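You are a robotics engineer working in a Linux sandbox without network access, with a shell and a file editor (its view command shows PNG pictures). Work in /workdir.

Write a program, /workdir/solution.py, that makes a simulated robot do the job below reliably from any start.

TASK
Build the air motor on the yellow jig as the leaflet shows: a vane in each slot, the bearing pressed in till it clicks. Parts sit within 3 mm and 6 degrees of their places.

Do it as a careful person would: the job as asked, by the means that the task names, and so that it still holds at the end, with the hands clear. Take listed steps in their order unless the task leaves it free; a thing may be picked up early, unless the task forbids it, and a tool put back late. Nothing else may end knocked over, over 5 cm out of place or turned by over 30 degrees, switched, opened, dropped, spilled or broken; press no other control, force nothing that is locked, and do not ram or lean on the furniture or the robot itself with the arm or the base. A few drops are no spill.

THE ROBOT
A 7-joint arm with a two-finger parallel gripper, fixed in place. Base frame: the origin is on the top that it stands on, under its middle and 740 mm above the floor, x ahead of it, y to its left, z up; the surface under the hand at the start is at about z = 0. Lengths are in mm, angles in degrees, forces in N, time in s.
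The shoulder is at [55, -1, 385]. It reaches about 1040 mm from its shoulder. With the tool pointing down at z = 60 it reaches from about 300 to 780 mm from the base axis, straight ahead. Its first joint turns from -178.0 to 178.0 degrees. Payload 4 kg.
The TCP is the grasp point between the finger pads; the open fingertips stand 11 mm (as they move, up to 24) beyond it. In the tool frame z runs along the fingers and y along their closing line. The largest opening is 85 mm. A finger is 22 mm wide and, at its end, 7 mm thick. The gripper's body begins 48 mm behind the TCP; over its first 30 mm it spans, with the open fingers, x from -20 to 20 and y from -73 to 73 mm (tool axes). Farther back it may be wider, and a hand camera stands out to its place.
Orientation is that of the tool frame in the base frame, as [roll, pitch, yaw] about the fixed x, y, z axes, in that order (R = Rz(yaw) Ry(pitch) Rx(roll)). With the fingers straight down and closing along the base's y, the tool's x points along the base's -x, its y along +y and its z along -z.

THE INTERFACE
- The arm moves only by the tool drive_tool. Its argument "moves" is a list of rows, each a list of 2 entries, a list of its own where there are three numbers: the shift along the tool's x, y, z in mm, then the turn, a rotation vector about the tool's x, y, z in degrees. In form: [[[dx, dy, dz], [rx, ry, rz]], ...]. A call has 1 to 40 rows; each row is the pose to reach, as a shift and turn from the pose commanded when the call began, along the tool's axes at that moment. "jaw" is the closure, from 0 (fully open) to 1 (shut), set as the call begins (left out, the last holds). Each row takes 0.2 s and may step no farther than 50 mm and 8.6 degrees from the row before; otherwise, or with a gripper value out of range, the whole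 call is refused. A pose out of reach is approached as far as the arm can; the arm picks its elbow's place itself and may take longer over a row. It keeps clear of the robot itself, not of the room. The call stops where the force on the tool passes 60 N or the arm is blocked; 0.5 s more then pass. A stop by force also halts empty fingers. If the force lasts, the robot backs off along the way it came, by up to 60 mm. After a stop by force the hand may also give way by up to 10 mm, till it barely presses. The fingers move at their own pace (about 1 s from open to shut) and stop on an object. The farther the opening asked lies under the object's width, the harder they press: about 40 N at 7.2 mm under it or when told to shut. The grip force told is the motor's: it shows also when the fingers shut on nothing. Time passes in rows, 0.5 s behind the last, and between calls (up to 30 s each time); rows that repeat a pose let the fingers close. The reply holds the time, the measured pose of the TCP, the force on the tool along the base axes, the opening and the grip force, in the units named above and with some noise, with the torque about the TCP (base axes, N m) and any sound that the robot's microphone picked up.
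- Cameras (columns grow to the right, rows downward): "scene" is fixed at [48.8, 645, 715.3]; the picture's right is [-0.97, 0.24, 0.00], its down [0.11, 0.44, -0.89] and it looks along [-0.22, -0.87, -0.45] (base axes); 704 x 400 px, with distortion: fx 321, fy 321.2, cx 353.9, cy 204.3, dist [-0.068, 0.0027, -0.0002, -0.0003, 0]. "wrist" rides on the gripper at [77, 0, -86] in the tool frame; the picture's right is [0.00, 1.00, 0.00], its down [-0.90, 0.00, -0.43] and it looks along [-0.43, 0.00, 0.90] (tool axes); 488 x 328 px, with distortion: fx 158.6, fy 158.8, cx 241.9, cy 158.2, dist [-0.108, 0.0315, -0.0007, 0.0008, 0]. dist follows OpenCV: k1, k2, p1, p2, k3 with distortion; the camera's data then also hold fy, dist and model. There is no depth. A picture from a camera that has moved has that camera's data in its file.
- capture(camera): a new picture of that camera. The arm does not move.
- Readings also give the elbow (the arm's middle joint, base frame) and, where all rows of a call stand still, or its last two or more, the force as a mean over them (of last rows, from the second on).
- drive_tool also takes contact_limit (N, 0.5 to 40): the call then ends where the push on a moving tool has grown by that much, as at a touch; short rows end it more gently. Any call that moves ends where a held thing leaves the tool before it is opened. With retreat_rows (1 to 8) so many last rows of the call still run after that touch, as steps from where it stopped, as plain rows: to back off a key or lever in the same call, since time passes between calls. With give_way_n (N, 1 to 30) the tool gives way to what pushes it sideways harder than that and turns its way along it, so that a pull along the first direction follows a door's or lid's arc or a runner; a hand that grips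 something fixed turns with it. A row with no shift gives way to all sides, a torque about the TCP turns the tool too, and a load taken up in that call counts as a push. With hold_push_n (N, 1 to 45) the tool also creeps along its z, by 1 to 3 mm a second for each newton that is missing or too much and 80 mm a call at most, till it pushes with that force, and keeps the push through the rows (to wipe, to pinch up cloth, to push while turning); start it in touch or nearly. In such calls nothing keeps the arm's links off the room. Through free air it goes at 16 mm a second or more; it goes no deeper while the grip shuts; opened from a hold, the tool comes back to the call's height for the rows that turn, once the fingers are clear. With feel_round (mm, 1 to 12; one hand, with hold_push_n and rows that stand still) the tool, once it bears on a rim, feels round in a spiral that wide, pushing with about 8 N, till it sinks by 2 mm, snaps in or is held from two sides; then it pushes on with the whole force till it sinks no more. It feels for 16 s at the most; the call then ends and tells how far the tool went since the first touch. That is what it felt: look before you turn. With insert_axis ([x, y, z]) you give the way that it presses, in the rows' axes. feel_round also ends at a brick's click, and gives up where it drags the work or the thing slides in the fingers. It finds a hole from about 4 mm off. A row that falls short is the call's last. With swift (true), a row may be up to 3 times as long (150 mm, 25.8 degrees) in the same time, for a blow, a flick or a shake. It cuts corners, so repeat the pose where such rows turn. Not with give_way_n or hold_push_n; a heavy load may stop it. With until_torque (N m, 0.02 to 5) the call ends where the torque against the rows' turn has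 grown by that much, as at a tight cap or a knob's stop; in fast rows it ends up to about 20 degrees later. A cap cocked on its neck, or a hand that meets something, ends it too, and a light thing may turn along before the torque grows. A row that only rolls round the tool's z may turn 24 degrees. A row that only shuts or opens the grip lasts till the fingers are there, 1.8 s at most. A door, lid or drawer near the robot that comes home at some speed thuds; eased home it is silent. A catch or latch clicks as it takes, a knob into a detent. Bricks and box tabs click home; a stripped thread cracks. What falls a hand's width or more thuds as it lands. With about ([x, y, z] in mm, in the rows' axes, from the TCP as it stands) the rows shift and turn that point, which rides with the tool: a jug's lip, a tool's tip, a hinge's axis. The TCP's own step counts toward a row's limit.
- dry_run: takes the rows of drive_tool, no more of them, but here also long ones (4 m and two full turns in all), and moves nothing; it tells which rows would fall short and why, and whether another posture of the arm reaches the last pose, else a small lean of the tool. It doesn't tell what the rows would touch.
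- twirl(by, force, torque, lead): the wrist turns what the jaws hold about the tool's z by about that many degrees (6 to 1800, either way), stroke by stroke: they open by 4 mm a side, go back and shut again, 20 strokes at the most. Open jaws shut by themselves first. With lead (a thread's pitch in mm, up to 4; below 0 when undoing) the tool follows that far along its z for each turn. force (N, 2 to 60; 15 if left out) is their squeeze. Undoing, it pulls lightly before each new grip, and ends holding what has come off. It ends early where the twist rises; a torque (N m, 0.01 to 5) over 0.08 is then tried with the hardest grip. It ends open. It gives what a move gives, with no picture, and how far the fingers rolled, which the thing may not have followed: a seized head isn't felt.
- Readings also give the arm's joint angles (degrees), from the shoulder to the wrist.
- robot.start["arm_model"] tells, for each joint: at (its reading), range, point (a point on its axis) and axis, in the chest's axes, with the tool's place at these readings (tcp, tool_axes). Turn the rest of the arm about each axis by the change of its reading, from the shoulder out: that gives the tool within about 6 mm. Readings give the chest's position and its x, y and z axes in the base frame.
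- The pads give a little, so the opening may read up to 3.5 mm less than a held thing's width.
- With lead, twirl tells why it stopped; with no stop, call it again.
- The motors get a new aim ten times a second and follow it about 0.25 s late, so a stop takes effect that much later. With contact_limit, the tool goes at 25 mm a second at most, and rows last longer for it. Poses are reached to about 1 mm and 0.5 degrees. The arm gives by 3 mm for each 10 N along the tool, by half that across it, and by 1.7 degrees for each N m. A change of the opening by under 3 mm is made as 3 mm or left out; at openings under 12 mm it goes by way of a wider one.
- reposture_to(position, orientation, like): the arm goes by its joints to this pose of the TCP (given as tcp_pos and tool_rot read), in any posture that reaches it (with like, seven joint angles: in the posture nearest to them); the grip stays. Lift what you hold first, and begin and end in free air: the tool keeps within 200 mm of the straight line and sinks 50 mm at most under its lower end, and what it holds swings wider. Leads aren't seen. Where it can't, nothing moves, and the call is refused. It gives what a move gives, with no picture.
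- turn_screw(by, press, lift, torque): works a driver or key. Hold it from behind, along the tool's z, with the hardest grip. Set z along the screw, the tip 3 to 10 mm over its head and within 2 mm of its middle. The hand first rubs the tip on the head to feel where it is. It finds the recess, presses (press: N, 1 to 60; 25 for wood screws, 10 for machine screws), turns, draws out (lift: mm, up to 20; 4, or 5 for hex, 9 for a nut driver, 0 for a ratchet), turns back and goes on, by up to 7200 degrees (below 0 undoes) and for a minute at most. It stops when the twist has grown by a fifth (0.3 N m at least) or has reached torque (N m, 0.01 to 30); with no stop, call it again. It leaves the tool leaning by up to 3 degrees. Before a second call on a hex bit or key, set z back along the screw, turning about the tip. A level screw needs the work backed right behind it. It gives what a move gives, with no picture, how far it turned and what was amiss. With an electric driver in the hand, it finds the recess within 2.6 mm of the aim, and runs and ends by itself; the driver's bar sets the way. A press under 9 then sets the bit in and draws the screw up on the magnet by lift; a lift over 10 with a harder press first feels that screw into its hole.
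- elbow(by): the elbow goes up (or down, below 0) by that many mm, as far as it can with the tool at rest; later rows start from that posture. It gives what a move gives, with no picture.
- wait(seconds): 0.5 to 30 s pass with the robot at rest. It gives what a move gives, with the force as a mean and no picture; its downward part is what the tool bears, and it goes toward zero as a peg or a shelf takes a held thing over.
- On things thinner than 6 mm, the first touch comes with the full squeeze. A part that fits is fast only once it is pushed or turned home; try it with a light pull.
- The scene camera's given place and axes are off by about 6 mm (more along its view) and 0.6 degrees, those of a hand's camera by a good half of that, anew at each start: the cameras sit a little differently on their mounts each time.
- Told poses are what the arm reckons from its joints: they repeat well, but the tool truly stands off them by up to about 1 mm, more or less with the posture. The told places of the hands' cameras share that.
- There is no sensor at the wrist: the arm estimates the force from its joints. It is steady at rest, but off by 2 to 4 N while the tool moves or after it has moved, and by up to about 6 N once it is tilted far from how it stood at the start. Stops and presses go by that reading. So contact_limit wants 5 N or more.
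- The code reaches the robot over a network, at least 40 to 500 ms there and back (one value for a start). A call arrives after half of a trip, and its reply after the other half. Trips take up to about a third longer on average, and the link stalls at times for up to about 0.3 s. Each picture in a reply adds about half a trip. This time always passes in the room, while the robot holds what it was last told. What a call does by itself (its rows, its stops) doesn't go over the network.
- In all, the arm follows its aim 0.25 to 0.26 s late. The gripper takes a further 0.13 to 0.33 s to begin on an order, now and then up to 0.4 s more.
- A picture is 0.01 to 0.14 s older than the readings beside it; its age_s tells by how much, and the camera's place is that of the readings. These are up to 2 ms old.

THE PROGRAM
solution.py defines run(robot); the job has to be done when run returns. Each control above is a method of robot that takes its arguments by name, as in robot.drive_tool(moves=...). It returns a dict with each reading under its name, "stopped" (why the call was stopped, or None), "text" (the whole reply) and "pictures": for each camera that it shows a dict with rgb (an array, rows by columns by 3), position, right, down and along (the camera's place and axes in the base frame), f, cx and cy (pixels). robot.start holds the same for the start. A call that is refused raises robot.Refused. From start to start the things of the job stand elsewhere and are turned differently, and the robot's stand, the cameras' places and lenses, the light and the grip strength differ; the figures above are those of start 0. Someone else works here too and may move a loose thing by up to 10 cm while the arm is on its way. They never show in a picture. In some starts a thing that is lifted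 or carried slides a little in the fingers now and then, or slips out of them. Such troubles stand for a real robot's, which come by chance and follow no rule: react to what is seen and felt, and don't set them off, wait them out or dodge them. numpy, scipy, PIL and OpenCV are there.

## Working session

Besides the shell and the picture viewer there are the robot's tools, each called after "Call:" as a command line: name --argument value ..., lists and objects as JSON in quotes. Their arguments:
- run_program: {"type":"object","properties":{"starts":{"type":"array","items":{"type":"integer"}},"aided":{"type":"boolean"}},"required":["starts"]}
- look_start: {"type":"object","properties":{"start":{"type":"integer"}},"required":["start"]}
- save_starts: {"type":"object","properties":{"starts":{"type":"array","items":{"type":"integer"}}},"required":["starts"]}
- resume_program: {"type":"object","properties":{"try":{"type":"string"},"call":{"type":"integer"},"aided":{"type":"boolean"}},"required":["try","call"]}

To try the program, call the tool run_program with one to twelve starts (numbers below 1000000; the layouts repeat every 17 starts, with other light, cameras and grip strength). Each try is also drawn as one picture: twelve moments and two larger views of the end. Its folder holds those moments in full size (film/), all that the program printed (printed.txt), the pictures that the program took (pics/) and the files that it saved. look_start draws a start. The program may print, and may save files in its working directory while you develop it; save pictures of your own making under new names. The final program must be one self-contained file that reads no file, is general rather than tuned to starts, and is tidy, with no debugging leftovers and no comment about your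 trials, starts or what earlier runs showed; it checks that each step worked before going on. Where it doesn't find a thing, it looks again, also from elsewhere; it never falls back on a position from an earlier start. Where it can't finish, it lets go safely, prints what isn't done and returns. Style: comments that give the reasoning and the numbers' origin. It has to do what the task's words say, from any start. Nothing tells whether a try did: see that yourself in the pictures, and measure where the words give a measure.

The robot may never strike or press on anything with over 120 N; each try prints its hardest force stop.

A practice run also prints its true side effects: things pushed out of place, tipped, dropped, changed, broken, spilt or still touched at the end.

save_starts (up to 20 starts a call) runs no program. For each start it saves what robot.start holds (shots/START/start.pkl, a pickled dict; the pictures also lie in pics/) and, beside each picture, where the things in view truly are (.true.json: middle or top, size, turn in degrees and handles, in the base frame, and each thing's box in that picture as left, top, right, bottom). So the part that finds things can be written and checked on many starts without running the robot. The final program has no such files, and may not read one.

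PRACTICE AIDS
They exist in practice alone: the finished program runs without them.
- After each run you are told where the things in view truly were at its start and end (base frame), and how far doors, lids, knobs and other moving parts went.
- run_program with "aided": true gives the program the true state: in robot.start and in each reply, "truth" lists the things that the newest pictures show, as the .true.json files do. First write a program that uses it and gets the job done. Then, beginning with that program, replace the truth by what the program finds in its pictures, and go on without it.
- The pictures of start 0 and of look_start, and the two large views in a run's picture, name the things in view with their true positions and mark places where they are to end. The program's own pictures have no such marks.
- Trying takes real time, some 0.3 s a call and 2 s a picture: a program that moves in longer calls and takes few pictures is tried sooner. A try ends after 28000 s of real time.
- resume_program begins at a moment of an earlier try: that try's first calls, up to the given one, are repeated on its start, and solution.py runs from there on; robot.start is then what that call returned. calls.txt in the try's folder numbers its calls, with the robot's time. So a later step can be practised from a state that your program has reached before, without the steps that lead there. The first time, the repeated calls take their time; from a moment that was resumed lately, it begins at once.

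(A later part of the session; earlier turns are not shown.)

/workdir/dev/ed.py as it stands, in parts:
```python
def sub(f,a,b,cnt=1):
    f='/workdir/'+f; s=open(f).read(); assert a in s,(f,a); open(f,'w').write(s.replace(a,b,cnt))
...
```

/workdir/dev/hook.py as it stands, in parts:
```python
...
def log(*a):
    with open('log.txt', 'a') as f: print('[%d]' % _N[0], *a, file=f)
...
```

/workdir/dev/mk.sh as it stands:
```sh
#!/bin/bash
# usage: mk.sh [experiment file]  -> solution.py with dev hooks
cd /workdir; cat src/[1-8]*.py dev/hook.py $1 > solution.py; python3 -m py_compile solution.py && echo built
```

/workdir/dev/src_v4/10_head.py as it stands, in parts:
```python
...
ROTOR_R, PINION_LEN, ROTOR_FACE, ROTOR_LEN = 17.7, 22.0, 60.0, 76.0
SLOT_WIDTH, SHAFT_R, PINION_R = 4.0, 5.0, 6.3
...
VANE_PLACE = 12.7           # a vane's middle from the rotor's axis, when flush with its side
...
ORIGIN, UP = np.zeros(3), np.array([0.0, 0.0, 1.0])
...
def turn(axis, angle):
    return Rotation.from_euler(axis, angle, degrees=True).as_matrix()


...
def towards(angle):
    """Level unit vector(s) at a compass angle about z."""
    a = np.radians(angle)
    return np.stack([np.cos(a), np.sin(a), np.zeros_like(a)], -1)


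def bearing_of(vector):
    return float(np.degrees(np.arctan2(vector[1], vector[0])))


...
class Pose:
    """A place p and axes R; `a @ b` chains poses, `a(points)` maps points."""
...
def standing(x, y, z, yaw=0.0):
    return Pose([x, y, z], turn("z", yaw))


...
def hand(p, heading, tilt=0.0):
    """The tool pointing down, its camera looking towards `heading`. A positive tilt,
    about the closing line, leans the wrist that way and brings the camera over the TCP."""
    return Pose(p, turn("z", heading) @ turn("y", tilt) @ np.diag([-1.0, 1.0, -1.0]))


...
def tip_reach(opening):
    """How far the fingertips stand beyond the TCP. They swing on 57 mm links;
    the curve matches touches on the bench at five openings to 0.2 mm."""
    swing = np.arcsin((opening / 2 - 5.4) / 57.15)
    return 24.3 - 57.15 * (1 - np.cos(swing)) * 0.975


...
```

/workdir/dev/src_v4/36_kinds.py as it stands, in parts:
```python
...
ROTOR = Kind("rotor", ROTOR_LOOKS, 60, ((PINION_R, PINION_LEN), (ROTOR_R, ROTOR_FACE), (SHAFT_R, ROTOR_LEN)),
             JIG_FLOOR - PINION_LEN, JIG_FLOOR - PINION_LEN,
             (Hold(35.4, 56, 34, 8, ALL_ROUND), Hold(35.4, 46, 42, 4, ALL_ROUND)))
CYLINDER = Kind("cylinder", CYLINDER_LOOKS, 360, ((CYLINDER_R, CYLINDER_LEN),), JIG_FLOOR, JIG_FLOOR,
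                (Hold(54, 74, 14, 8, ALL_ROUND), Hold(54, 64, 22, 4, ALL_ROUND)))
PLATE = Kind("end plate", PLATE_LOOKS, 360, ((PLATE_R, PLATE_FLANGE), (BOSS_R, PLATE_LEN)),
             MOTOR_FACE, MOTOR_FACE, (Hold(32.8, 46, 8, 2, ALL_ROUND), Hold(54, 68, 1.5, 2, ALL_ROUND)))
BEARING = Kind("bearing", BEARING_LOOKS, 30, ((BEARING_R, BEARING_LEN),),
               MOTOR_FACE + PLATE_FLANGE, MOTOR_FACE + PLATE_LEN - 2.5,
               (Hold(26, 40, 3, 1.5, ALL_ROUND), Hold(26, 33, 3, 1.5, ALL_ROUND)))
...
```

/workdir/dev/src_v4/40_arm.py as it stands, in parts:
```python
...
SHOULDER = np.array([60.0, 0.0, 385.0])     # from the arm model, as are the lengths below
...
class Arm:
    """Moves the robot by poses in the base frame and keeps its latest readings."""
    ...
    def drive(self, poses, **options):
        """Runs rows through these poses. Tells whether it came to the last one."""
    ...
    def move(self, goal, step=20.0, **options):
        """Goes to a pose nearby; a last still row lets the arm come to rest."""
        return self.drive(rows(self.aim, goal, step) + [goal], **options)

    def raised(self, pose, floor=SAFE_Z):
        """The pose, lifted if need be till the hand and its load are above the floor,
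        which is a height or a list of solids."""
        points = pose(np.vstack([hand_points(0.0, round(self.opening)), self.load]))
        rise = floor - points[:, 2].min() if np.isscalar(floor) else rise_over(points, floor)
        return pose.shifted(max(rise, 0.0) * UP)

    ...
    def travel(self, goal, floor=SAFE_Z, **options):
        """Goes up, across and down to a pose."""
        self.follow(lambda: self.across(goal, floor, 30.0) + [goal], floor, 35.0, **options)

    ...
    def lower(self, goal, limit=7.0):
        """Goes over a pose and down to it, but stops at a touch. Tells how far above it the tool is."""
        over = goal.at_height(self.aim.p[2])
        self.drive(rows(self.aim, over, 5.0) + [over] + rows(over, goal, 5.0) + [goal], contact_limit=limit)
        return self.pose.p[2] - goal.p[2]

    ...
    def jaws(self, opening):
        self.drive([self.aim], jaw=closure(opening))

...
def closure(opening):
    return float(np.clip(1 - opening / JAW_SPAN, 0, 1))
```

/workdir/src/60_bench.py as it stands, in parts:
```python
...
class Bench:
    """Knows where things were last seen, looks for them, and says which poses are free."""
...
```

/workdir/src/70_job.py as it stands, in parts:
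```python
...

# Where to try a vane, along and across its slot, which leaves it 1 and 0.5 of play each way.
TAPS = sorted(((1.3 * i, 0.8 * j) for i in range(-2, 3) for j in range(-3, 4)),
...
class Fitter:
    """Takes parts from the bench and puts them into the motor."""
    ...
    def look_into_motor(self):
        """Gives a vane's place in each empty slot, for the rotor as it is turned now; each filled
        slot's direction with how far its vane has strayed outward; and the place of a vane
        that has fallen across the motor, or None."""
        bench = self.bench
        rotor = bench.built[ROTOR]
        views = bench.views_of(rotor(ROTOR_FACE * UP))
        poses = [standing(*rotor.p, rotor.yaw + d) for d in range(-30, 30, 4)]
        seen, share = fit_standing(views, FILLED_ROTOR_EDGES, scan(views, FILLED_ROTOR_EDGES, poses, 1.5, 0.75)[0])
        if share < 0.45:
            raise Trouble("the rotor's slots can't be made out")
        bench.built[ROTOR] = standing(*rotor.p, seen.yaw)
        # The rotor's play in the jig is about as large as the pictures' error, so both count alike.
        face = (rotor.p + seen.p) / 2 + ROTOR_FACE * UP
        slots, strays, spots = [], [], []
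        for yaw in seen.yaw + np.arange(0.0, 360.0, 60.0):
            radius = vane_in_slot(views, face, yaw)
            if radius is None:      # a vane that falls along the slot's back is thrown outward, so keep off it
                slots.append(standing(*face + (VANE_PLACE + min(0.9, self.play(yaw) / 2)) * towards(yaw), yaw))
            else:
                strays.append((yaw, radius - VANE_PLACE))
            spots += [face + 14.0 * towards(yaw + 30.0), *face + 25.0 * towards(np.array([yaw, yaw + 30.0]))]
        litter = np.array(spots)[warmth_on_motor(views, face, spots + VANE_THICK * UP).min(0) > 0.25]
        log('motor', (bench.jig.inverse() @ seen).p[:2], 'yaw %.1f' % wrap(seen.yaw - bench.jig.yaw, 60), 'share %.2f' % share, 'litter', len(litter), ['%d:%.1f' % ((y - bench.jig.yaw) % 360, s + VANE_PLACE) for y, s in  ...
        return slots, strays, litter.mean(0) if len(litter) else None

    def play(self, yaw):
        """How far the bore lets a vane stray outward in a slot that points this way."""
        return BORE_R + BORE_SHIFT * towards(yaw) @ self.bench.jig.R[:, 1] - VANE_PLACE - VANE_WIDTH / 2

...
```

```bash
cd /workdir && grep -h -B1 -A3 '\] turn ' runs/04[1-3]_*/log.txt | grep 'motor\|turn ' | sed 's/share.*litter//' | cut -c1-200
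```

```text
[19]   hold first share 0.65 shift [-0.4  0.4  0. ] turn [0.  0.  1.8] | true-est [-0.1 -1.  -0. ] yaw -1 tilt 0
[24]   hold first share 0.86 shift [-0.2  0.2 -0. ] turn [-0.   0.  -0.8] | true-est [ 0.4 -0.7 -0. ] yaw -0 tilt 0
[69]   hold first share 0.71 shift [-0.  0. -0.] turn [-0. -0. -0.] | true-est [-0.1 -0.3  0.5] yaw 1 tilt 0
[82]   hold first share 0.84 shift [ 0.3  0.  -0. ] turn [0.  0.  1.2] | true-est [-0.1 -1.   0.5] yaw 1 tilt 0
[87]   hold first share 0.97 shift [-0. -0.  0.] turn [0. 0. 0.] | true-est [ 0.1 -0.2 -0. ] yaw 13 tilt 0
[19]   hold first share 0.69 shift [-0.3  0.4  0. ] turn [ 0.  -0.   0.6] | true-est [ 0.2  0.1 -0. ] yaw -1 tilt 0
[24]   hold first share 0.86 shift [-0.2  0.4 -0. ] turn [ 0.  -0.  -0.5] | true-est [0.4 0.3 0. ] yaw 0 tilt 0
[28] motor [-0.2  0.1] yaw -0.5  0 [] | V 
[55]   hold first share 0.86 shift [ 0.4  0.  -0. ] turn [ 0. -0.  2.] | true-est [ 0.1 -0.5  0.5] yaw -2 tilt 0
[76]   hold first share 0.99 shift [ 0.  -0.1  0. ] turn [ 0. -0. -0.] | true-est [ 0.3 -0.5  0. ] yaw -4 tilt 0
[19]   hold first share 0.71 shift [-0.2  0.3  0. ] turn [0.  0.  0.1] | true-est [ 0.5 -0.2  0. ] yaw 0 tilt 0
[24]   hold first share 0.79 shift [-0.5  0.2  0.1] turn [0.1 0.  0.3] | true-est [ 0.5 -0.2  0. ] yaw 0 tilt 0
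[28] motor [ 0.  -0.3] yaw 3.4  0 [] | V 
[52] motor [0.1 0.5] yaw 4.2  0 ['4:12.5', '64:13.0', '124:12.0', '184:12.0', '244:12.0', '304:13.0'] | V 5:13.0 60:12.5 120:13.0 182:13.0 244:13.4 308:13.6
[52] turn -4 w 9.6 err [ 0.2  0.1 -0.5] F [1.0, 0.6, 1.9] [0.0, 0.13, 0.0]
[54] motor [0.8 0.4] yaw 0.8  0 ['0:12.0', '60:12.5', '120:12.0', '180:12.5', '240:13.0', '300:13.0'] | V 1:13.0 60:12.5 116:12.5 182:13.0 244:13.4 304:13.0
[57]   hold first share 0.72 shift [-0.2  0.7 -0.1] turn [-0.2 -0.   0.7] | true-est [0.1 0.5 0.5] yaw 0 tilt 0
[62]   hold first share 0.96 shift [-0.4  0.1  0. ] turn [ 0. -0.  0.] | true-est [0.4 0.3 0. ] yaw -12 tilt 0
[20]   hold first share 0.53 shift [-0.3 -0.7 -0. ] turn [-0. -0.  1.] | true-est [ 0.6 -0.3  0. ] yaw -1 tilt 0
[25]   hold first share 0.72 shift [-0.9  0.2 -0. ] turn [-0.  -0.  -0.1] | true-est [ 0.4  0.3 -0. ] yaw -0 tilt 0
[29] motor [-1.2 -0.6] yaw -0.2  0 [] | V 
[56]   hold first share 0.79 shift [-0.6  0.2 -0. ] turn [0.  0.  2.1] | true-est [-0.2  0.   0.5] yaw 1 tilt 0
[61]   hold first share 0.98 shift [-0.5 -0.2 -0. ] turn [ 0. -0.  0.] | true-est [ 0.4 -0.3 -0. ] yaw 10 tilt 0
[19]   hold first share 0.97 shift [-0.6  0.1  0.1] turn [-0.1  0.  -0.6] | true-est [-0.1  0.1 -0. ] yaw 1 tilt 0
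[24]   hold first share 0.85 shift [-0.6  0.5  0. ] turn [-0.  -0.   1.1] | true-est [-0.3  0.4 -0. ] yaw 0 tilt 0
[28] motor [ 0.1 -0. ] yaw -0.2  0 [] | V 
[55]   hold first share 0.80 shift [-0.1  0.2 -0. ] turn [-0. -0.  1.] | true-est [-0.5  0.1  0.5] yaw -0 tilt 0
[60]   hold first share 0.97 shift [-0.4  0.1 -0.1] turn [ 0.  0. -0.] | true-est [-0.4  0.3 -0. ] yaw 1 tilt 0
[19]   hold first share 0.64 shift [-0.3  0.1  0. ] turn [ 0.  -0.   0.8] | true-est [-0.1  0.1 -0. ] yaw 0 tilt 1
[20]   hold hover share 0.59 shift [ 0.5 -0.3  4. ] turn [ 0.   0.5 -0.9] | true-est [ 0.3 -0.3 -4.5] yaw -1 tilt 1
[21]   hold hover share 0.63 shift [-2.1 -0.2  4.3] turn [ 0.2 -1.5  0.6] | true-est [ 0.5  0.3 -4.7] yaw -1 tilt 2
[26]   hold first share 0.85 shift [-1.   0.4 -0. ] turn [-0.  -0.   0.2] | true-est [ 0.5  0.6 -0. ] yaw -1 tilt 0
[30] motor [-0.4 -0.4] yaw -1.7  0 [] | V 
[82]   hold first share 0.84 shift [-0.2  0.6 -0.1] turn [-0.6  0.   1.1] | true-est [-0.2 -0.7  0.5] yaw 1 tilt 0
[87]   hold first share 0.97 shift [-0.2  0.2 -0. ] turn [-0.  0.  0.] | true-est [-0.3 -0.5 -0. ] yaw 8 tilt 0
[19]   hold first share 0.52 shift [-0.8  0.6  0. ] turn [0.  0.  0.5] | true-est [ 0.1  0.3 -0. ] yaw -0 tilt 0
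[24]   hold first share 0.71 shift [-0. -0. -0.] turn [ 0.  -0.  -0.3] | true-est [ 0.3  0.3 -0. ] yaw 0 tilt 0
[28] motor [-0.  -0.2] yaw 0.0  0 [] | V 
[55]   hold first share 0.87 shift [0.2 0.2 0.1] turn [-0.1  0.   0.3] | true-est [0.9 0.5 0.5] yaw 1 tilt 0
[60]   hold first share 0.97 shift [-0.2 -0.   0. ] turn [0. 0. 0.] | true-est [ 0.4  0.2 -0. ] yaw -15 tilt 0
[19]   hold first share 0.63 shift [ 0.2 -0.1 -0. ] turn [-0.   0.  -0.3] | true-est [ 0.4 -0.5  0. ] yaw 1 tilt 0
[38]   hold first share 0.88 shift [-0.4  0.1  0.1] turn [0. 0. 0.] | true-est [ 0.3 -0.7 -0. ] yaw -0 tilt 0
[42] motor [ 0.2 -0.3] yaw 0.0  0 [] | V 
[101]   hold first share 0.86 shift [-0.3 -0.  -0. ] turn [ 0. -0. -0.] | true-est [ 0.4 -0.4  0.5] yaw 1 tilt 0
[106]   hold first share 0.97 shift [-0.5 -0.1 -0. ] turn [-0.  0.  0.] | true-est [ 0.2  0.  -0. ] yaw 6 tilt 0
[23]   hold first share 0.62 shift [-1.   0.8  0. ] turn [0.  0.  0.5] | true-est [ 1.  1. -0.] yaw -0 tilt 1
[28]   hold first share 0.70 shift [-1.   0.2 -0. ] turn [0.  0.  0.6] | true-est [ 0.2  1.2 -0. ] yaw -1 tilt 0
[66]   hold first share 0.78 shift [-0.2  0.1 -0. ] turn [ 0.   0.  -0.5] | true-est [1.4 0.7 0.5] yaw 1 tilt 0
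[71]   hold first share 0.92 shift [-1.1  0.2 -0. ] turn [-0. -0. -0.] | true-est [ 0.4  0.3 -0. ] yaw 5 tilt 0
[19]   hold first share 0.58 shift [-0.   0.6  0. ] turn [0.  0.  0.6] | true-est [0.2 0.2 0. ] yaw 0 tilt 0
[20]   hold hover share 0.57 shift [-0.  -0.3  3.3] turn [ 0.  -0.  -0.6] | true-est [ 0.5  0.2 -4.4] yaw -1 tilt 1
[21]   hold hover share 0.61 shift [-2.   0.1  3.5] turn [-0.3 -1.4  0.8] | true-est [ 0.4 -0.1 -4.3] yaw -2 tilt 1
[26]   hold first share 0.68 shift [-0.4  0.  -0. ] turn [0.  0.  1.4] | true-est [ 0.7  0.5 -0. ] yaw 0 tilt 0
[30] motor [0.4 0. ] yaw -4.7  0 [] | V 
[30] turn 5 w 9.7 err [-0.1  0.3 -4.9] F [1.2, -2.7, 1.6] [0.31, 0.07, 0.16]
[32] motor [-0.   0.2] yaw 0.2  0 [] | V 
[59]   hold first share 0.70 shift [ 0.8  0.1 -0. ] turn [-0.  -0.   0.5] | true-est [ 0.5 -0.8  0.5] yaw -0 tilt 0
[64]   hold first share 0.94 shift [-0.3  0.1 -0. ] turn [-0.  0.  0.] | true-est [ 0.5 -0.3 -0. ] yaw -6 tilt 0
[19]   hold first share 0.64 shift [ 0.2 -0.6  0. ] turn [0.  0.  0.3] | true-est [ 0.3 -0.5 -0. ] yaw 0 tilt 0
[20]   hold hover share 0.61 shift [ 0.3 -0.  10.5] turn [0.1 0.1 1. ] | true-est [  0.4  -0.4 -12.1] yaw -3 tilt 1
[25]   hold first share 0.78 shift [-0.2  0.1 -0. ] turn [ 0.  -0.   1.2] | true-est [-0.  -0.4 -0. ] yaw -1 tilt 0
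[29] motor [ 0.4 -0.2] yaw 0.5  0 [] | V 
[37] motor [ 0.4 -0.7] yaw 2.4  0 ['62:13.9', '122:16.4'] | V 60:13.6 123:15.3
[37] turn -182 w 9.6 err [-0.1 -0.2 -1. ] F [0.6, 0.2, -0.7] [-0.13, -0.06, -0.14]
[39] motor [ 0.2 -0.6] yaw 9.5  0 ['249:13.2', '309:13.4'] | V 253:13.4 310:14.0
[39] turn -10 w 9.6 err [-0.3  0.1 -1.7] F [1.1, 2.5, -0.3] [-0.37, 0.07, -0.02]
[41] motor [ 0.6 -0.5] yaw 0.6  0 ['240:13.4', '300:13.4'] | V 243:13.6 301:13.3
[99]   hold first share 0.89 shift [-0.2 -0.1 -0. ] turn [ 0.  -0.   0.7] | true-est [ 0.1 -0.6  0.5] yaw -1 tilt 0
[104]   hold first share 0.94 shift [-0.5 -0.2  0. ] turn [0. 0. 0.] | true-est [ 0.2  0.2 -0. ] yaw -14 tilt 0
[123]   hold first share 0.97 shift [-0.3 -0.2 -0. ] turn [-0. -0.  0.] | true-est [-0.4 -0.5  0. ] yaw 1 tilt 0
[19]   hold first share 0.58 shift [-0.5  0.7  0. ] turn [ 0.  -0.   1.8] | true-est [0.5 0.2 0. ] yaw -1 tilt 0
[20]   hold hover share 0.55 shift [-0.1 -0.4  3. ] turn [ 0.4 -0.1  0.3] | true-est [ 0.5 -0.1 -4.8] yaw -2 tilt 0
[21]   hold hover share 0.69 shift [-0.   0.4  2.6] turn [-0.6 -0.   0.9] | true-est [-0.4  0.5 -4.3] yaw -2 tilt 2
[26]   hold first share 0.87 shift [-0.5  0.6  0.1] turn [-0.1 -0.  -0.4] | true-est [-0.1 -0.6 -0. ] yaw -0 tilt 0
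[30] motor [-0.7 -0.3] yaw -3.4  0 [] | V 
[38] motor [-0.7 -0.7] yaw -2.5  0 ['117:14.4', '57:16.2'] | V 58:16.5 119:14.6
[38] turn -178 w 9.6 err [-0.3 -0.3 -0.3] F [-0.6, 2.2, 3.0] [-0.19, 0.11, 0.13]
[40] motor [ 0.1 -0.4] yaw 4.8  0 ['244:13.2', '304:13.4'] | V 246:13.9 302:14.3
[40] turn -5 w 9.6 err [-0.2 -0.2 -0.2] F [-2.3, 0.9, 1.0] [-0.1, -0.27, 0.19]
[42] motor [ 0.1 -0.5] yaw -0.4  0 ['239:13.4', '299:13.4'] | V 238:14.3 298:14.6
[61]   hold first share 0.72 shift [-0.2  0.6  0. ] turn [-0.   0.  -0.9] | true-est [0.4 0.6 0.5] yaw 1 tilt 0
[66]   hold first share 1.00 shift [-0.5  0.3 -0.1] turn [-0.  0.  0.] | true-est [-0.5  0.5  0. ] yaw -6 tilt 0
[19]   hold first share 0.76 shift [-0.9  0.6  0.2] turn [-0.  -0.  -0.1] | true-est [ 0.8 -0.4 -0. ] yaw -0 tilt 0
[24]   hold first share 0.71 shift [-0.3  0.6 -0. ] turn [ 0.  -0.   0.2] | true-est [ 0.7 -1.1 -0. ] yaw 0 tilt 0
[28] motor [-0.4 -0.6] yaw 0.3  0 [] | V 
[36] motor [ 0.  -0.8] yaw 0.2  0 ['120:17.2', '60:14.2'] | V 58:13.9 117:17.5
[36] turn -180 w 9.6 err [0.2 0.1 0. ] F [-1.4, -2.0, 1.1] [0.25, -0.13, 0.18]
[38] motor [-0.1 -0.3] yaw 4.7  0 ['244:13.2', '304:13.4'] | V 246:14.3 307:14.4
[38] turn -5 w 9.6 err [-0.   0.1  0.1] F [-1.2, 0.2, -1.1] [-0.05, -0.04, 0.22]
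[40] motor [-0.6  0.2] yaw -0.9  0 ['239:13.4', '299:13.4'] | V 240:13.9 304:13.9
[44] motor [-0.1 -0.8] yaw 0.2  0 ['120:17.4', '240:13.9', '300:13.4'] | V 116:18.4 242:14.8 304:13.9
[44] turn 60 w 9.6 err [-0.1  0.2 -0.2] F [-0.1, -0.9, 1.2] [0.24, 0.01, 0.24]
[46] motor [ 0.1 -0. ] yaw -1.0  0 ['178:15.4', '298:13.9', '358:15.2'] | V 2:16.0 173:16.0 304:13.9
[75]   hold first share 0.82 shift [-0.2  0.2 -0. ] turn [ 0.  -0.   0.3] | true-est [ 0.5 -0.7  0.5] yaw 1 tilt 0
[80]   hold first share 0.95 shift [-0.3  0.2  0. ] turn [ 0. -0.  0.] | true-est [ 0.  -0.8  0. ] yaw 5 tilt 0
[19]   hold first share 0.66 shift [0.9 0.3 0. ] turn [ 0.   0.  -0.4] | true-est [ 0.7  0.1 -0. ] yaw -0 tilt 1
[24]   hold first share 0.78 shift [-0.4  0.1 -0. ] turn [-0.  0.  0.] | true-est [ 0.3  0.6 -0. ] yaw 0 tilt 0
[28] motor [ 0.2 -0.7] yaw -1.1  0 [] | V 
[32] motor [ 0.1 -0.9] yaw 1.6  0 ['121:17.4'] | V 121:17.5
[32] turn 118 w 9.6 err [-0.1 -0.  -0.5] F [-2.2, 1.1, 1.1] [-0.28, -0.17, -0.1]
[34] motor [ 0.1 -0.6] yaw -2.3  0 ['237:12.9'] | V 239:13.3
[57]   hold first share 0.90 shift [0.5 0.3 0. ] turn [-0.  -0.   1.5] | true-est [ 0.5 -0.1 -0.5] yaw -1 tilt 0
[62]   hold first share 0.93 shift [-0.2  0.2 -0. ] turn [-0. -0.  0.] | true-est [ 0.4  0.1 -0. ] yaw 11 tilt 0
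[20]   hold first share 0.64 shift [-0.6  0.6  0. ] turn [ 0.  -0.   0.5] | true-est [ 0.5  1.6 -0. ] yaw -0 tilt 0
[25]   hold first share 0.84 shift [-0.9 -0.1  0. ] turn [-0.  -0.  -0.3] | true-est [-0.7  1.6  0. ] yaw -0 tilt 0
[29] motor [-0.1 -0.6] yaw 0.6  0 [] | V 
[33] motor [ 0.1 -1.3] yaw 0.0  0 ['60:14.9'] | V 63:15.5
[33] turn -180 w 9.6 err [-0.6 -0.  -0.1] F [-1.2, -1.0, 1.9] [0.12, -0.35, 0.12]
[35] motor [ 0.2 -0.7] yaw 4.6  0 ['244:13.2'] | V 241:14.9
[35] turn -5 w 9.6 err [-0.1  0.1 -0.5] F [-4.9, -0.8, 1.1] [-0.06, -0.76, -0.02]
[37] motor [ 0.1 -0.3] yaw 0.3  0 ['240:13.4'] | V 237:14.6
[67]   hold first share 0.90 shift [ 0.1  0.2 -0. ] turn [-0.   0.  -0.3] | true-est [0.7 1.1 0.5] yaw -1 tilt 0
[72]   hold first share 0.96 shift [-0.7 -0.   0. ] turn [-0.  0.  0.] | true-est [-0.1  0.6  0. ] yaw -4 tilt 0
[19]   hold first share 0.58 shift [-0.9 -0.4  0. ] turn [ 0.  -0.   2.3] | true-est [-0.5 -0.3 -0. ] yaw -1 tilt 0
[24]   hold first share 0.64 shift [-0.4 -0.2 -0. ] turn [-0.  -0.   0.6] | true-est [ 0.4  0.1 -0. ] yaw 0 tilt 0
[28] motor [0.1 0.3] yaw 0.1  0 [] | V 
[32] motor [-0.5 -0.3] yaw -0.5  0 ['59:15.2'] | V 59:15.5
[32] turn -120 w 9.7 err [-0.9  0.1 -0.3] F [1.9, -0.6, 1.2] [-0.04, 0.05, 0.24]
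[34] motor [-0.6 -0. ] yaw 3.2  0 ['303:13.4'] | V 299:14.3
[57]   hold first share 0.86 shift [-0.1 -0.6 -0. ] turn [-0. -0.  0.] | true-est [ 0.6 -0.2  0.5] yaw -0 tilt 0
[60]   hold first share 0.85 shift [-0.4 -0.7 -0.1] turn [-0. -0.  0.] | true-est [-0.2  0.5  0.5] yaw 1 tilt 0
[65]   hold first share 0.95 shift [-0.6 -0.6 -0. ] turn [-0. -0.  0.] | true-est [-0.1 -0.2  0. ] yaw -12 tilt 0
[19]   hold first share 0.76 shift [-0.5 -0.1 -0. ] turn [ 0.  -0.   0.8] | true-est [-0.4 -0.4 -0. ] yaw -1 tilt 0
[20]   hold hover share 0.85 shift [ 0.1 -0.7  3.5] turn [ 0.3 -0.2  1.3] | true-est [ 0.6  0.1 -4.1] yaw -1 tilt 1
[25]   hold first share 0.88 shift [-1.  -0.2  0. ] turn [-0.  0. -1.] | true-est [ 0.2 -0.  -0. ] yaw 1 tilt 0
[29] motor [-0.1 -0.4] yaw 2.3  0 [] | V 
[41] motor [-0.   0.1] yaw 3.7  0 ['63:13.2', '123:13.7', '3:15.9'] | V 5:17.0 61:12.4 122:12.4
[41] turn -64 w 9.5 err [-0.1 -0.1 -0.4] F [0.7, 0.8, 1.9] [0.01, -0.03, 0.02]
[43] motor [-0.2  0.1] yaw 0.6  0 ['60:14.2', '300:13.4', '0:12.9'] | V 3:13.5 59:14.3 300:14.3
[54] motor [ 0.  -0.5] yaw 1.3  0 ['61:13.9', '121:17.4', '301:12.9', '1:13.2'] | V 0:13.5 59:14.6 123:18.4 301:14.3
[54] turn 59 w 9.5 err [ 0.  -0.3 -0.4] F [-0.8, 0.8, 2.2] [-0.06, -0.17, -0.01]
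[56] motor [ 0.4 -0.2] yaw -0.3  0 ['59:14.4', '119:15.7', '179:14.4', '359:15.7'] | V 0:15.6 59:13.6 117:15.5 179:15.6
[67]   hold first share 0.72 shift [ 0.3 -0.3 -0. ] turn [ 0.  -0.   1.6] | true-est [-0.3  0.3  0.5] yaw -1 tilt 0
[72]   hold first share 0.93 shift [-0.6 -0.3 -0. ] turn [ 0.  0. -0.] | true-est [-0.  -0.1 -0. ] yaw -2 tilt 0
[79]   hold first share 0.88 shift [-0.6 -0.2 -0. ] turn [ 0. -0. -0.] | true-est [ 0.4  0.  -0. ] yaw 0 tilt 0
[19]   hold first share 0.73 shift [-0.9  1.4  0.2] turn [-0.3  0.  -1.6] | true-est [ 0.8 -0.6 -0. ] yaw 1 tilt 1
[24]   hold first share 0.77 shift [-1.6  0.4  0.6] turn [ 0.9 -0.   2.5] | true-est [ 0.7 -0.3  0. ] yaw -1 tilt 0
[28] motor [-0.4 -0.4] yaw -3.2  0 [] | V 
[70] motor [-0.1 -0.1] yaw -4.0  0 ['55:13.2', '115:12.9', '175:13.7', '235:12.9', '295:13.9', '355:13.9'] | V 56:12.4 112:12.6 175:14.9 235:13.2 296:13.9 355:14.2
[70] turn 4 w 9.6 err [ 0.2  0.1 -0.2] F [1.3, -1.5, 0.9] [0.22, 0.01, 0.02]
[72] motor [ 0.3 -0.2] yaw 0.2  0 ['60:13.2', '120:12.9', '180:13.9', '240:12.9', '300:13.7', '0:14.4'] | V 0:14.1 60:12.6 118:13.3 175:14.9 240:13.3 300:13.6
[75]   hold first share 0.76 shift [0.1 0.9 0. ] turn [ 0.  -0.   0.5] | true-est [0.2 0.1 0.5] yaw 0 tilt 0
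[80]   hold first share 0.94 shift [-0.8  0.5  0. ] turn [-0. -0. -0.] | true-est [ 0.3 -0.3 -0. ] yaw 4 tilt 0
[25]   hold first share 0.89 shift [-0.7 -0.1 -0. ] turn [-0.   0.  -0.6] | true-est [ 0.2  0.3 -0. ] yaw -0 tilt 0
[29] motor [0.1 0.1] yaw -1.3  0 [] | V 
[99]   hold first share 0.89 shift [-0.2 -0.1 -0. ] turn [-0.   0.   1.3] | true-est [-0.7 -0.7 -0.5] yaw -1 tilt 0
[104]   hold first share 0.97 shift [-0.4 -0.1 -0.1] turn [-0. -0.  0.] | true-est [-0.4  0.3 -0. ] yaw -2 tilt 0
[19]   hold first share 0.69 shift [-0.5  0.   0. ] turn [ 0.  -0.   1.3] | true-est [ 0.1 -0.2  0. ] yaw -1 tilt 0
[24]   hold first share 0.87 shift [-0.6 -0.  -0. ] turn [0.  0.  0.8] | true-est [ 0.3  0.4 -0. ] yaw -0 tilt 0
[28] motor [0.4 0.1] yaw 1.3  0 [] | V 
[36] motor [-0.3  0.1] yaw 1.7  0 ['61:13.4', '121:15.2'] | V 60:13.3 119:14.6
[36] turn -182 w 9.6 err [-0.2 -0.1  0.4] F [-0.2, -0.2, 0.1] [-0.25, -0.24, 0.12]
[38] motor [-0.  -0.5] yaw 8.9  0 ['248:12.4', '308:12.9'] | V 249:13.4 306:14.1
[38] turn -9 w 9.6 err [-0.4 -0.   0.2] F [0.1, 0.1, 0.8] [-0.16, 0.01, 0.21]
[40] motor [ 0.2 -0.2] yaw 1.4  0 ['241:12.9', '301:12.9'] | V 240:13.3 302:13.3
[59]   hold first share 0.84 shift [-0.1 -0.3 -0. ] turn [-0.   0.   0.4] | true-est [-0.1  0.4  0.5] yaw 0 tilt 0
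[76]   hold first share 0.98 shift [-0.2 -0.4 -0. ] turn [-0. -0.  0.] | true-est [ 0.6  0.5 -0. ] yaw -1 tilt 0
[19]   hold first share 0.80 shift [-0.8  0.4  0. ] turn [ 0.  -0.   0.6] | true-est [ 0.5  0.8 -0. ] yaw -0 tilt 0
[20]   hold hover share 0.47 shift [0.5 1.9 3.6] turn [-1.7  0.6  4. ] | true-est [ 1.2  6.  -6.5] yaw 1 tilt 19
[21]   hold hover share 0.34 shift [-0.4  0.7 -1.6] turn [-0.1 -0.2 -1.6] | true-est [ 0.9  7.  -5.7] yaw 3 tilt 29
[22]   hold hover share 0.31 shift [-0.4  1.2 -2. ] turn [ 0.1 -0.2 -3.1] | true-est [ 1.8  6.9 -5.1] yaw 3 tilt 29
[31]   hold first share 0.81 shift [-1.3  0.5  0.2] turn [0.1 0.  0.6] | true-est [ 0.7 -0.  -0. ] yaw 0 tilt 0
[35] motor [-0.3 -0.2] yaw 3.7  0 [] | V 
[62]   hold first share 0.72 shift [-0.3  1.1 -0.1] turn [-0.4 -0.   1.1] | true-est [-0.5  1.1  0.5] yaw 2 tilt 0
[67]   hold first share 0.90 shift [-0.8  0.3 -0. ] turn [0. 0. 0.] | true-est [ 0.6  0.6 -0. ] yaw -2 tilt 0
[19]   hold first share 0.58 shift [0.2 0.2 0. ] turn [-0.   0.   1.1] | true-est [ 0.6  0.1 -0. ] yaw -1 tilt 0
[24]   hold first share 0.76 shift [-0.1  0.4 -0. ] turn [-0.   0.   0.6] | true-est [-0.2  0.2 -0. ] yaw -1 tilt 0
[25]   hold hover share 0.80 shift [-0.4 -0.2  3.6] turn [ 0.2 -0.5 -0.9] | true-est [-0.2 -0.2 -4.7] yaw 3 tilt 0
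[29] motor [0.2 0.5] yaw -0.9  0 [] | V 
[44] motor [0.2 0.4] yaw 0.0  0 ['60:14.9', '120:12.7'] | V 60:15.5 117:12.6
[44] turn -180 w 9.5 err [ 0.5  0.1 -0.1] F [-0.3, -0.1, -0.3] [-0.06, 0.0, 0.21]
[46] motor [0.2 0. ] yaw 3.7  0 ['243:13.4', '303:13.4'] | V 244:14.9 305:13.3
[50] motor [-0.1  0.4] yaw 4.4  0 ['64:12.9', '244:13.2', '304:13.7'] | V 63:12.6 244:14.9 305:13.3
[50] turn -4 w 9.5 err [ 0.5 -0.   0.1] F [-0.6, 0.3, -1.0] [-0.03, -0.14, 0.33]
[52] motor [0.2 0.5] yaw -0.1  0 ['59:13.9', '239:12.7', '299:13.7'] | V 62:13.6 241:14.6 301:13.6
[81]   hold first share 0.85 shift [-0.4  0.4 -0. ] turn [ 0.   0.  -0.3] | true-est [0.8 0.4 0.5] yaw 2 tilt 0
[86]   hold first share 0.89 shift [-0.5  0.2 -0. ] turn [-0. -0.  0.] | true-est [ 0.7  0.3 -0. ] yaw -4 tilt 0
[21]   hold first share 0.57 shift [-0.   0.6  0. ] turn [ 0.  -0.   0.2] | true-est [0.3 0.3 0. ] yaw -0 tilt 0
[26]   hold first share 0.63 shift [-0.4  0.8  0. ] turn [ 0.  -0.   1.4] | true-est [ 0.2 -0.5 -0. ] yaw -0 tilt 0
[30] motor [ 0.2 -0.4] yaw 0.4  0 [] | V 
[57]   hold first share 0.83 shift [ 0.1  0.2 -0. ] turn [ 0.  -0.   0.5] | true-est [0.  0.5 0.5] yaw -0 tilt 0
[62]   hold first share 0.92 shift [-0.   0.2 -0. ] turn [ 0. -0. -0.] | true-est [ 0.1 -0.4  0. ] yaw 9 tilt 0
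[19]   hold first share 0.53 shift [-0.3  0.5  0. ] turn [ 0.  -0.   0.2] | true-est [-0.3 -0.1  0. ] yaw 0 tilt 0
[24]   hold first share 0.91 shift [-0.1  0.1 -0. ] turn [-0.   0.   0.6] | true-est [-0.4 -0.2 -0. ] yaw -1 tilt 0
[28] motor [-0.2 -0.1] yaw 0.3  0 [] | V 
[67]   hold first share 0.78 shift [-0.1  0.3 -0.1] turn [-0.1 -0.   0.2] | true-est [-0.2 -0.1 -0.5] yaw 1 tilt 0
[72]   hold first share 0.97 shift [-0.5 -0.2 -0.1] turn [ 0. -0. -0.] | true-est [-0.2 -0.3  0. ] yaw 8 tilt 0
[19]   hold first share 0.69 shift [ 0.   0.4 -0. ] turn [-0.  0.  1.] | true-est [ 0.4  0.6 -0. ] yaw -1 tilt 0
[24]   hold first share 0.75 shift [-0.1  0.2 -0. ] turn [ 0.  -0.  -1.2] | true-est [ 0.8  0.7 -0. ] yaw 0 tilt 0
[28] motor [ 0.1 -0.2] yaw 0.9  0 [] | V 
[44] motor [ 0.1 -0.3] yaw 0.4  0 ['0:15.4', '60:13.4', '120:13.2', '180:13.4'] | V 0:15.6 59:12.6 117:13.3 179:14.1
[44] turn -60 w 9.6 err [ 0.2  0.3 -0.2] F [-1.3, 0.1, -0.1] [0.0, -0.27, 0.1]
[46] motor [-0.  -0.1] yaw 1.9  0 ['1:13.2', '61:14.9', '121:14.4', '301:13.7'] | V 3:13.5 61:14.9 120:15.3 301:13.6
[57]   hold first share 0.78 shift [0.5 0.4 0.2] turn [ 0.  -0.  -0.1] | true-est [0.9 0.9 0.5] yaw 1 tilt 0
[62]   hold first share 0.96 shift [-0.1 -0.1 -0. ] turn [ 0. -0.  0.] | true-est [ 0.4  0.6 -0. ] yaw 0 tilt 0
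[19]   hold first share 0.68 shift [-0.4  0.6  0. ] turn [ 0.  -0.   1.6] | true-est [-0.1  0.5 -0. ] yaw -0 tilt 1
[24]   hold first share 0.91 shift [-0.5  0.3 -0. ] turn [ 0.  -0.   0.1] | true-est [ 0.4  0.5 -0. ] yaw -0 tilt 0
[28] motor [-0.6 -0.5] yaw 1.3  0 [] | V 
[67]   hold first share 0.90 shift [-0.3  0.4 -0. ] turn [-0.  -0.   0.7] | true-est [ 0.4 -0.1  0.5] yaw -2 tilt 0
[72]   hold first share 0.96 shift [-0.2  0.1  0. ] turn [-0. -0. -0.] | true-est [-0.3 -0.3 -0. ] yaw 8 tilt 0
[19]   hold first share 0.67 shift [-0.4  0.9  0. ] turn [-0.  -0.   0.1] | true-est [ 0.7 -0.2 -0. ] yaw 0 tilt 1
[20]   hold hover share 0.59 shift [-0.9 -1.   4.9] turn [ 0.  -0.6  0.2] | true-est [ 0.5  0.6 -4.3] yaw -1 tilt 1
[21]   hold hover share 0.69 shift [-1.6 -1.3  4.8] turn [ 0.2 -0.9 -0.1] | true-est [ 0.1  1.6 -4.3] yaw -1 tilt 1
[26]   hold first share 0.73 shift [-0.6 -0.  -0. ] turn [-0.   0.   0.1] | true-est [ 0.5  0.1 -0. ] yaw -0 tilt 0
[30] motor [0.6 0. ] yaw -4.4  0 [] | V 
[30] turn 4 w 9.6 err [ 0.   0.3 -0.3] F [-1.0, 1.0, -1.3] [0.03, -0.14, 0.26]
[32] motor [ 0.4 -0.1] yaw 0.4  0 [] | V 
[98]   hold first share 0.85 shift [ 0.2 -0.  -0. ] turn [-0.  -0.  -1.2] | true-est [ 0.2 -0.1  0.5] yaw 0 tilt 0
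[103]   hold first share 0.95 shift [-0.5  0.   0. ] turn [0. 0. 0.] | true-est [-0.  -0.1 -0. ] yaw 15 tilt 0
[20]   hold first share 0.69 shift [-0.5  0.3 -0. ] turn [0.  0.  0.2] | true-est [0.3 0.5 0. ] yaw 0 tilt 0
[25]   hold first share 0.83 shift [ 0.2 -0.3 -0. ] turn [0.  0.  1.8] | true-est [ 0.6 -0.1  0. ] yaw -0 tilt 0
[29] motor [-0.3  0. ] yaw -0.1  0 [] | V 
[56]   hold first share 0.61 shift [ 0.3  0.4 -0. ] turn [0.  0.  1.7] | true-est [0.1 0.6 0.5] yaw 0 tilt 0
[61]   hold first share 0.93 shift [-0.5  0.3  0. ] turn [ 0. -0.  0.] | true-est [-0.2 -0.6 -0. ] yaw 6 tilt 0
```

```bash
cd /workdir && cat dev/e19.py | head -40; grep '\] motor\|\] jig' runs/043_start47/log.txt | cut -c1-200; grep -n capture runs/043_start47/calls.txt | sed -n '48,58p' | cut -c1-100; ls runs/043_start47 | head -5
```

```text
# drops each round part once from carrying height over the motor; no vanes
import random
_bring = Fitter.bring
def _bring2(self, kind, pose, route):
    a, B = self.arm, self.bench
    if not hasattr(self, 'rng'): self.rng = random.Random(int(B.jig.p[0] * 1000) + 5); self.did = set()
    rng = self.rng
    if kind is VANE or kind in self.did or not route or apart(route[1].p, B.jig.p) > 1: return _bring(self, kind, pose, route)
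    self.did.add(kind)
    off = rng.uniform(4, 22) * towards(rng.uniform(0, 360))
    grip, goal = route
    self.take(kind, pose, grip); self.carry(goal.shifted(off))
    log('DROP at %s-%.0f' % (kind.name[:3], np.linalg.norm(off))); a.jaws(grip.opening); self.back_out()
    raise Trouble('dropped')
Fitter.bring = _bring2
Fitter.fit_vanes = lambda self: None
[8] jig [ 487.7 -148.5    0. ] 135.0 mount [-1.7  3.1  0.1  0.3 -0.2 -0.4] share 0.94
[30] motor [ 0.2 -0.4] yaw 0.4 share 0.84 litter 0 [] | V 
[34] motor [ 0.3 -0.5] yaw 0.3 share 0.76 litter 0 ['60:12.7'] | V 60:12.6
[38] motor [ 0.  -0.8] yaw 0.6 share 0.76 litter 0 ['60:12.7', '120:13.9'] | V 60:12.6 120:13.3
[42] motor [ 0.  -0.6] yaw -0.2 share 0.79 litter 0 ['59:13.4', '119:13.7', '359:12.4'] | V 60:12.6 120:13.3 359:12.7
[46] motor [ 0.2 -0.4] yaw -0.2 share 0.78 litter 0 ['59:13.2', '119:13.9', '179:13.4', '359:12.7'] | V 60:12.6 120:13.3 180:14.1 359:12.7
[50] motor [ 0.3 -0.9] yaw 0.1 share 0.71 litter 0 ['60:12.7', '120:13.7', '180:13.9', '300:12.7', '0:12.4'] | V 60:12.6 120:13.3 180:14.1 303:13.3 359:12.7
[54] motor [ 0.3 -0.7] yaw 0.4 share 0.64 litter 0 ['60:13.2', '120:13.9', '180:13.7', '240:13.2', '300:12.9', '0:12.7'] | V 60:12.6 120:13.3 180:14.1 239:14.3 303:13.3 359:12.7
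153:153 379.4 s capture
164:164 406.1 s capture
166:166 410.0 s capture
168:168 414.2 s capture
170:170 418.5 s capture
181:181 448.5 s capture
183:183 452.4 s capture
185:185 457.1 s capture
188:188 462.9 s capture
193:193 476.1 s capture
200:200 493.7 s capture
calls.txt
film
film.png
log.txt
pics
```

```bash
cd /workdir && cat > dev/e20.py <<'EOF'
# creep of the vanes at several speeds of turning
def run(robot):
    arm = Arm(robot); arm.mount = np.array([-1.7, 3.1, 0.1, 0.3, -0.2, -0.4])
    B = Bench.__new__(Bench); B.arm = arm; B.jig = standing(487.7, -148.5, 0, 135.0)
    B.built = {ROTOR: standing(*B.jig(ROTOR.home * UP), 135.0), CYLINDER: standing(*B.jig(CYLINDER.home * UP), 135.0)}
    B.guesses = {"rack": [], "block": [], PLATE: [], BEARING: []}; B.racked = set(); B.left_at_jig = False; B.leaflet = None
    F = Fitter.__new__(Fitter); F.arm = arm; F.bench = B
    def spin(angles, per):
        top = B.built[ROTOR](ROTOR_LEN * UP); angle = sum(angles)
        start = hand(top + (tip_reach(2 * SHAFT_R) - 10.0) * UP, bearing_of(top - SHOULDER) + 180.0 - angle / 2)
        arm.travel(arm.raised(start), jaw=closure(16.0)); arm.lower(start); arm.jaws(0.0)
        way, at = [], 0.0
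        for a in angles:
            n = int(np.ceil(abs(a) / per))
            way += [Pose(start.p, turn("z", at + a * (k + 1) / n) @ start.R) for k in range(n)]
            at += a
        for k in range(0, len(way), 7 if per > 8 else 20):
            arm.drive(way[k:k + (7 if per > 8 else 20)])
        arm.drive([way[-1]] * 2)
        log('SPIN', angles, per, arm.reply['ft_torque'])
        arm.jaws(16.0); arm.move(arm.raised(arm.aim))
        F.look_into_motor()
    F.look_into_motor()
    for per in (24, 1, 24, 8, 3, 1, 0.4):
        spin([120], per)
EOF
dev/mk.sh dev/e20.py
```

```text
built
```

Call:
resume_program --try "043_start47" --call 170 --aided true

```text
start 47: the program ran to its end; ended at 705 s after 106 calls; force stops 0; side effects: none; picture: runs/044_start47/film.png
truly, at the start (base frame, mm): slotted rotor middle [294.0, 76.0, 38.0], turned -33.0 degrees; motor cylinder middle [303.0, -163.0, 19.0], turned -140.0 degrees; fibre vane middle [488.0, -244.0, 25.0], turned 69.0 degrees; fibre vane middle [521.0, -257.0, 25.0], turned 69.0 degrees; fibre vane middle [555.0, -270.0, 25.0], turned 69.0 degrees; fibre vane middle [588.0, -283.0, 25.0], turned 69.0 degrees; fibre vane middle [622.0, -296.0, 25.0], turned 69.0 degrees; fibre vane middle [655.0, -310.0, 25.0], turned 69.0 degrees; end plate middle [512.0, -488.0, 8.0], turned -67.0 degrees; rotor bearing middle [778.0, -220.0, 4.0], turned 103.0 degrees; leaflet middle [681.0, 70.0, 133.0], turned -31.0 degrees; rotor block middle [389.0, 35.0, 15.0], turned -45.0 degrees
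truly, at the end (base frame, mm): slotted rotor middle [488.0, -149.0, 58.0], turned 70.0 degrees; motor cylinder middle [488.0, -148.0, 61.0], turned -44.0 degrees; fibre vane middle [478.0, -136.0, 61.0], turned -58.0 degrees; fibre vane middle [474.0, -151.0, 61.0], turned -176.0 degrees; fibre vane middle [483.0, -162.0, 61.0], turned -115.0 degrees; fibre vane middle [504.0, -146.0, 61.0], turned -177.0 degrees; fibre vane middle [655.0, -310.0, 25.0], turned 69.0 degrees; end plate middle [512.0, -488.0, 8.0], turned -67.0 degrees; rotor bearing middle [778.0, -220.0, 4.0], turned 103.0 degrees; vane rack middle [572.0, -277.0, 10.0], turned -21.0 degrees; rotor block middle [389.0, 35.0, 15.0], turned -45.0 degrees; leaflet middle [681.0, 70.0, 133.0], turned -31.0 degrees
```

```bash
cd /workdir && grep 'SPIN\|\] motor\|short' runs/044_start47/log.txt | sed 's/share.*litter//' | cut -c1-200
```

```text
[2] motor [-0.2  0.8] yaw 0.6  0 ['0:13.7', '120:12.9', '180:13.2', '240:12.9', '300:13.4'] | V 0:14.1 123:13.3 179:12.7 240:12.6 300:13.3
[2] SPIN [120] 24 [0.13, -0.03, -0.08]
[4] motor [-0.4  0.6] yaw -1.7  0 ['358:15.7', '58:13.2', '118:13.2', '238:17.2', '298:17.7'] | V 59:14.6 119:14.6 236:17.3 297:16.8 355:16.3
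[4] SPIN [120] 1 [0.16, -0.05, -0.13]
[6] motor [-0.7  0.2] yaw -2.4  0 ['357:15.9', '57:13.4', '117:12.9', '177:14.7', '237:16.4'] | V 59:14.6 119:14.6 179:16.3 235:18.2 355:16.3
[6] SPIN [120] 24 [-0.33, -0.04, -0.23]
[8] motor [-0.4  0.1] yaw -3.3  0 ['356:15.7', '116:13.2', '176:15.2', '236:16.7', '296:17.7'] | V 119:13.6 176:14.9 236:17.5 295:19.0 355:17.0
[8] SPIN [120] 8 [0.07, 0.1, -0.18]
[10] motor [-0.4  0.1] yaw -3.7  0 ['356:15.9', '56:13.4', '116:12.7', '236:17.4', '296:18.4'] | V 55:14.1 119:13.6 233:17.3 292:19.3 355:17.0
[10] SPIN [120] 3 [-0.05, -0.04, -0.03]
[12] motor [-0.4  0.2] yaw -5.6  0 ['354:16.2', '54:13.7', '114:13.2', '174:15.2', '234:16.4'] | V 55:14.1 119:13.6 176:14.9 233:17.3 352:16.4
[12] SPIN [120] 1 [0.14, -0.07, -0.22]
[14] motor [-0.6  0.3] yaw -5.5  0 ['354:15.7', '114:13.2', '174:14.4', '234:16.9', '294:18.4'] | V 115:13.9 173:14.2 233:17.3 292:19.3 352:16.4
[14] SPIN [120] 0.4 [0.2, 0.09, -0.14]
[16] motor [-0.5  0.1] yaw -5.2  0 ['354:15.7', '54:13.9', '114:13.2', '234:15.7', '294:18.2'] | V 55:14.1 115:13.9 233:16.3 291:18.4 352:16.4
```

```bash
cd /workdir && python3 - <<'EOF'
exec(open('dev/ed.py').read())
sub('src/70_job.py', """            if radius is None:      # a vane that falls along the slot's back is thrown outward, so keep off it
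                slots.append(standing(*face + (VANE_PLACE + min(0.9, self.play(yaw) / 2)) * towards(yaw), yaw))
""", """            if radius is None:      # a vane that grazes the slot's back is thrown outward, so keep 0.5 off
                slots.append(standing(*face + (VANE_PLACE + 0.5) * towards(yaw), yaw))
""")
sub('src/70_job.py', "# Where to try a vane, along and across its slot, which leaves it 1 and 0.5 of play each way.",
 "# Where to try a vane, along and across its slot. The steps are smaller than the play that\n# it has even where the bore is narrowest: about 2 along the slot and 1 across it.")
EOF
cat dev/ed.py; grep -n "keep 0.5 off" src/70_job.py; dev/mk.sh
```

```text
def sub(f,a,b,cnt=1):
    f='/workdir/'+f; s=open(f).read(); assert a in s,(f,a); open(f,'w').write(s.replace(a,b,cnt))
def between(f,a,b,new):
    f='/workdir/'+f; s=open(f).read(); i=s.index(a); j=s.index(b,i) if b else len(s); open(f,'w').write(s[:i]+new+s[j:])
268:            if radius is None:      # a vane that grazes the slot's back is thrown outward, so keep 0.5 off
built
```

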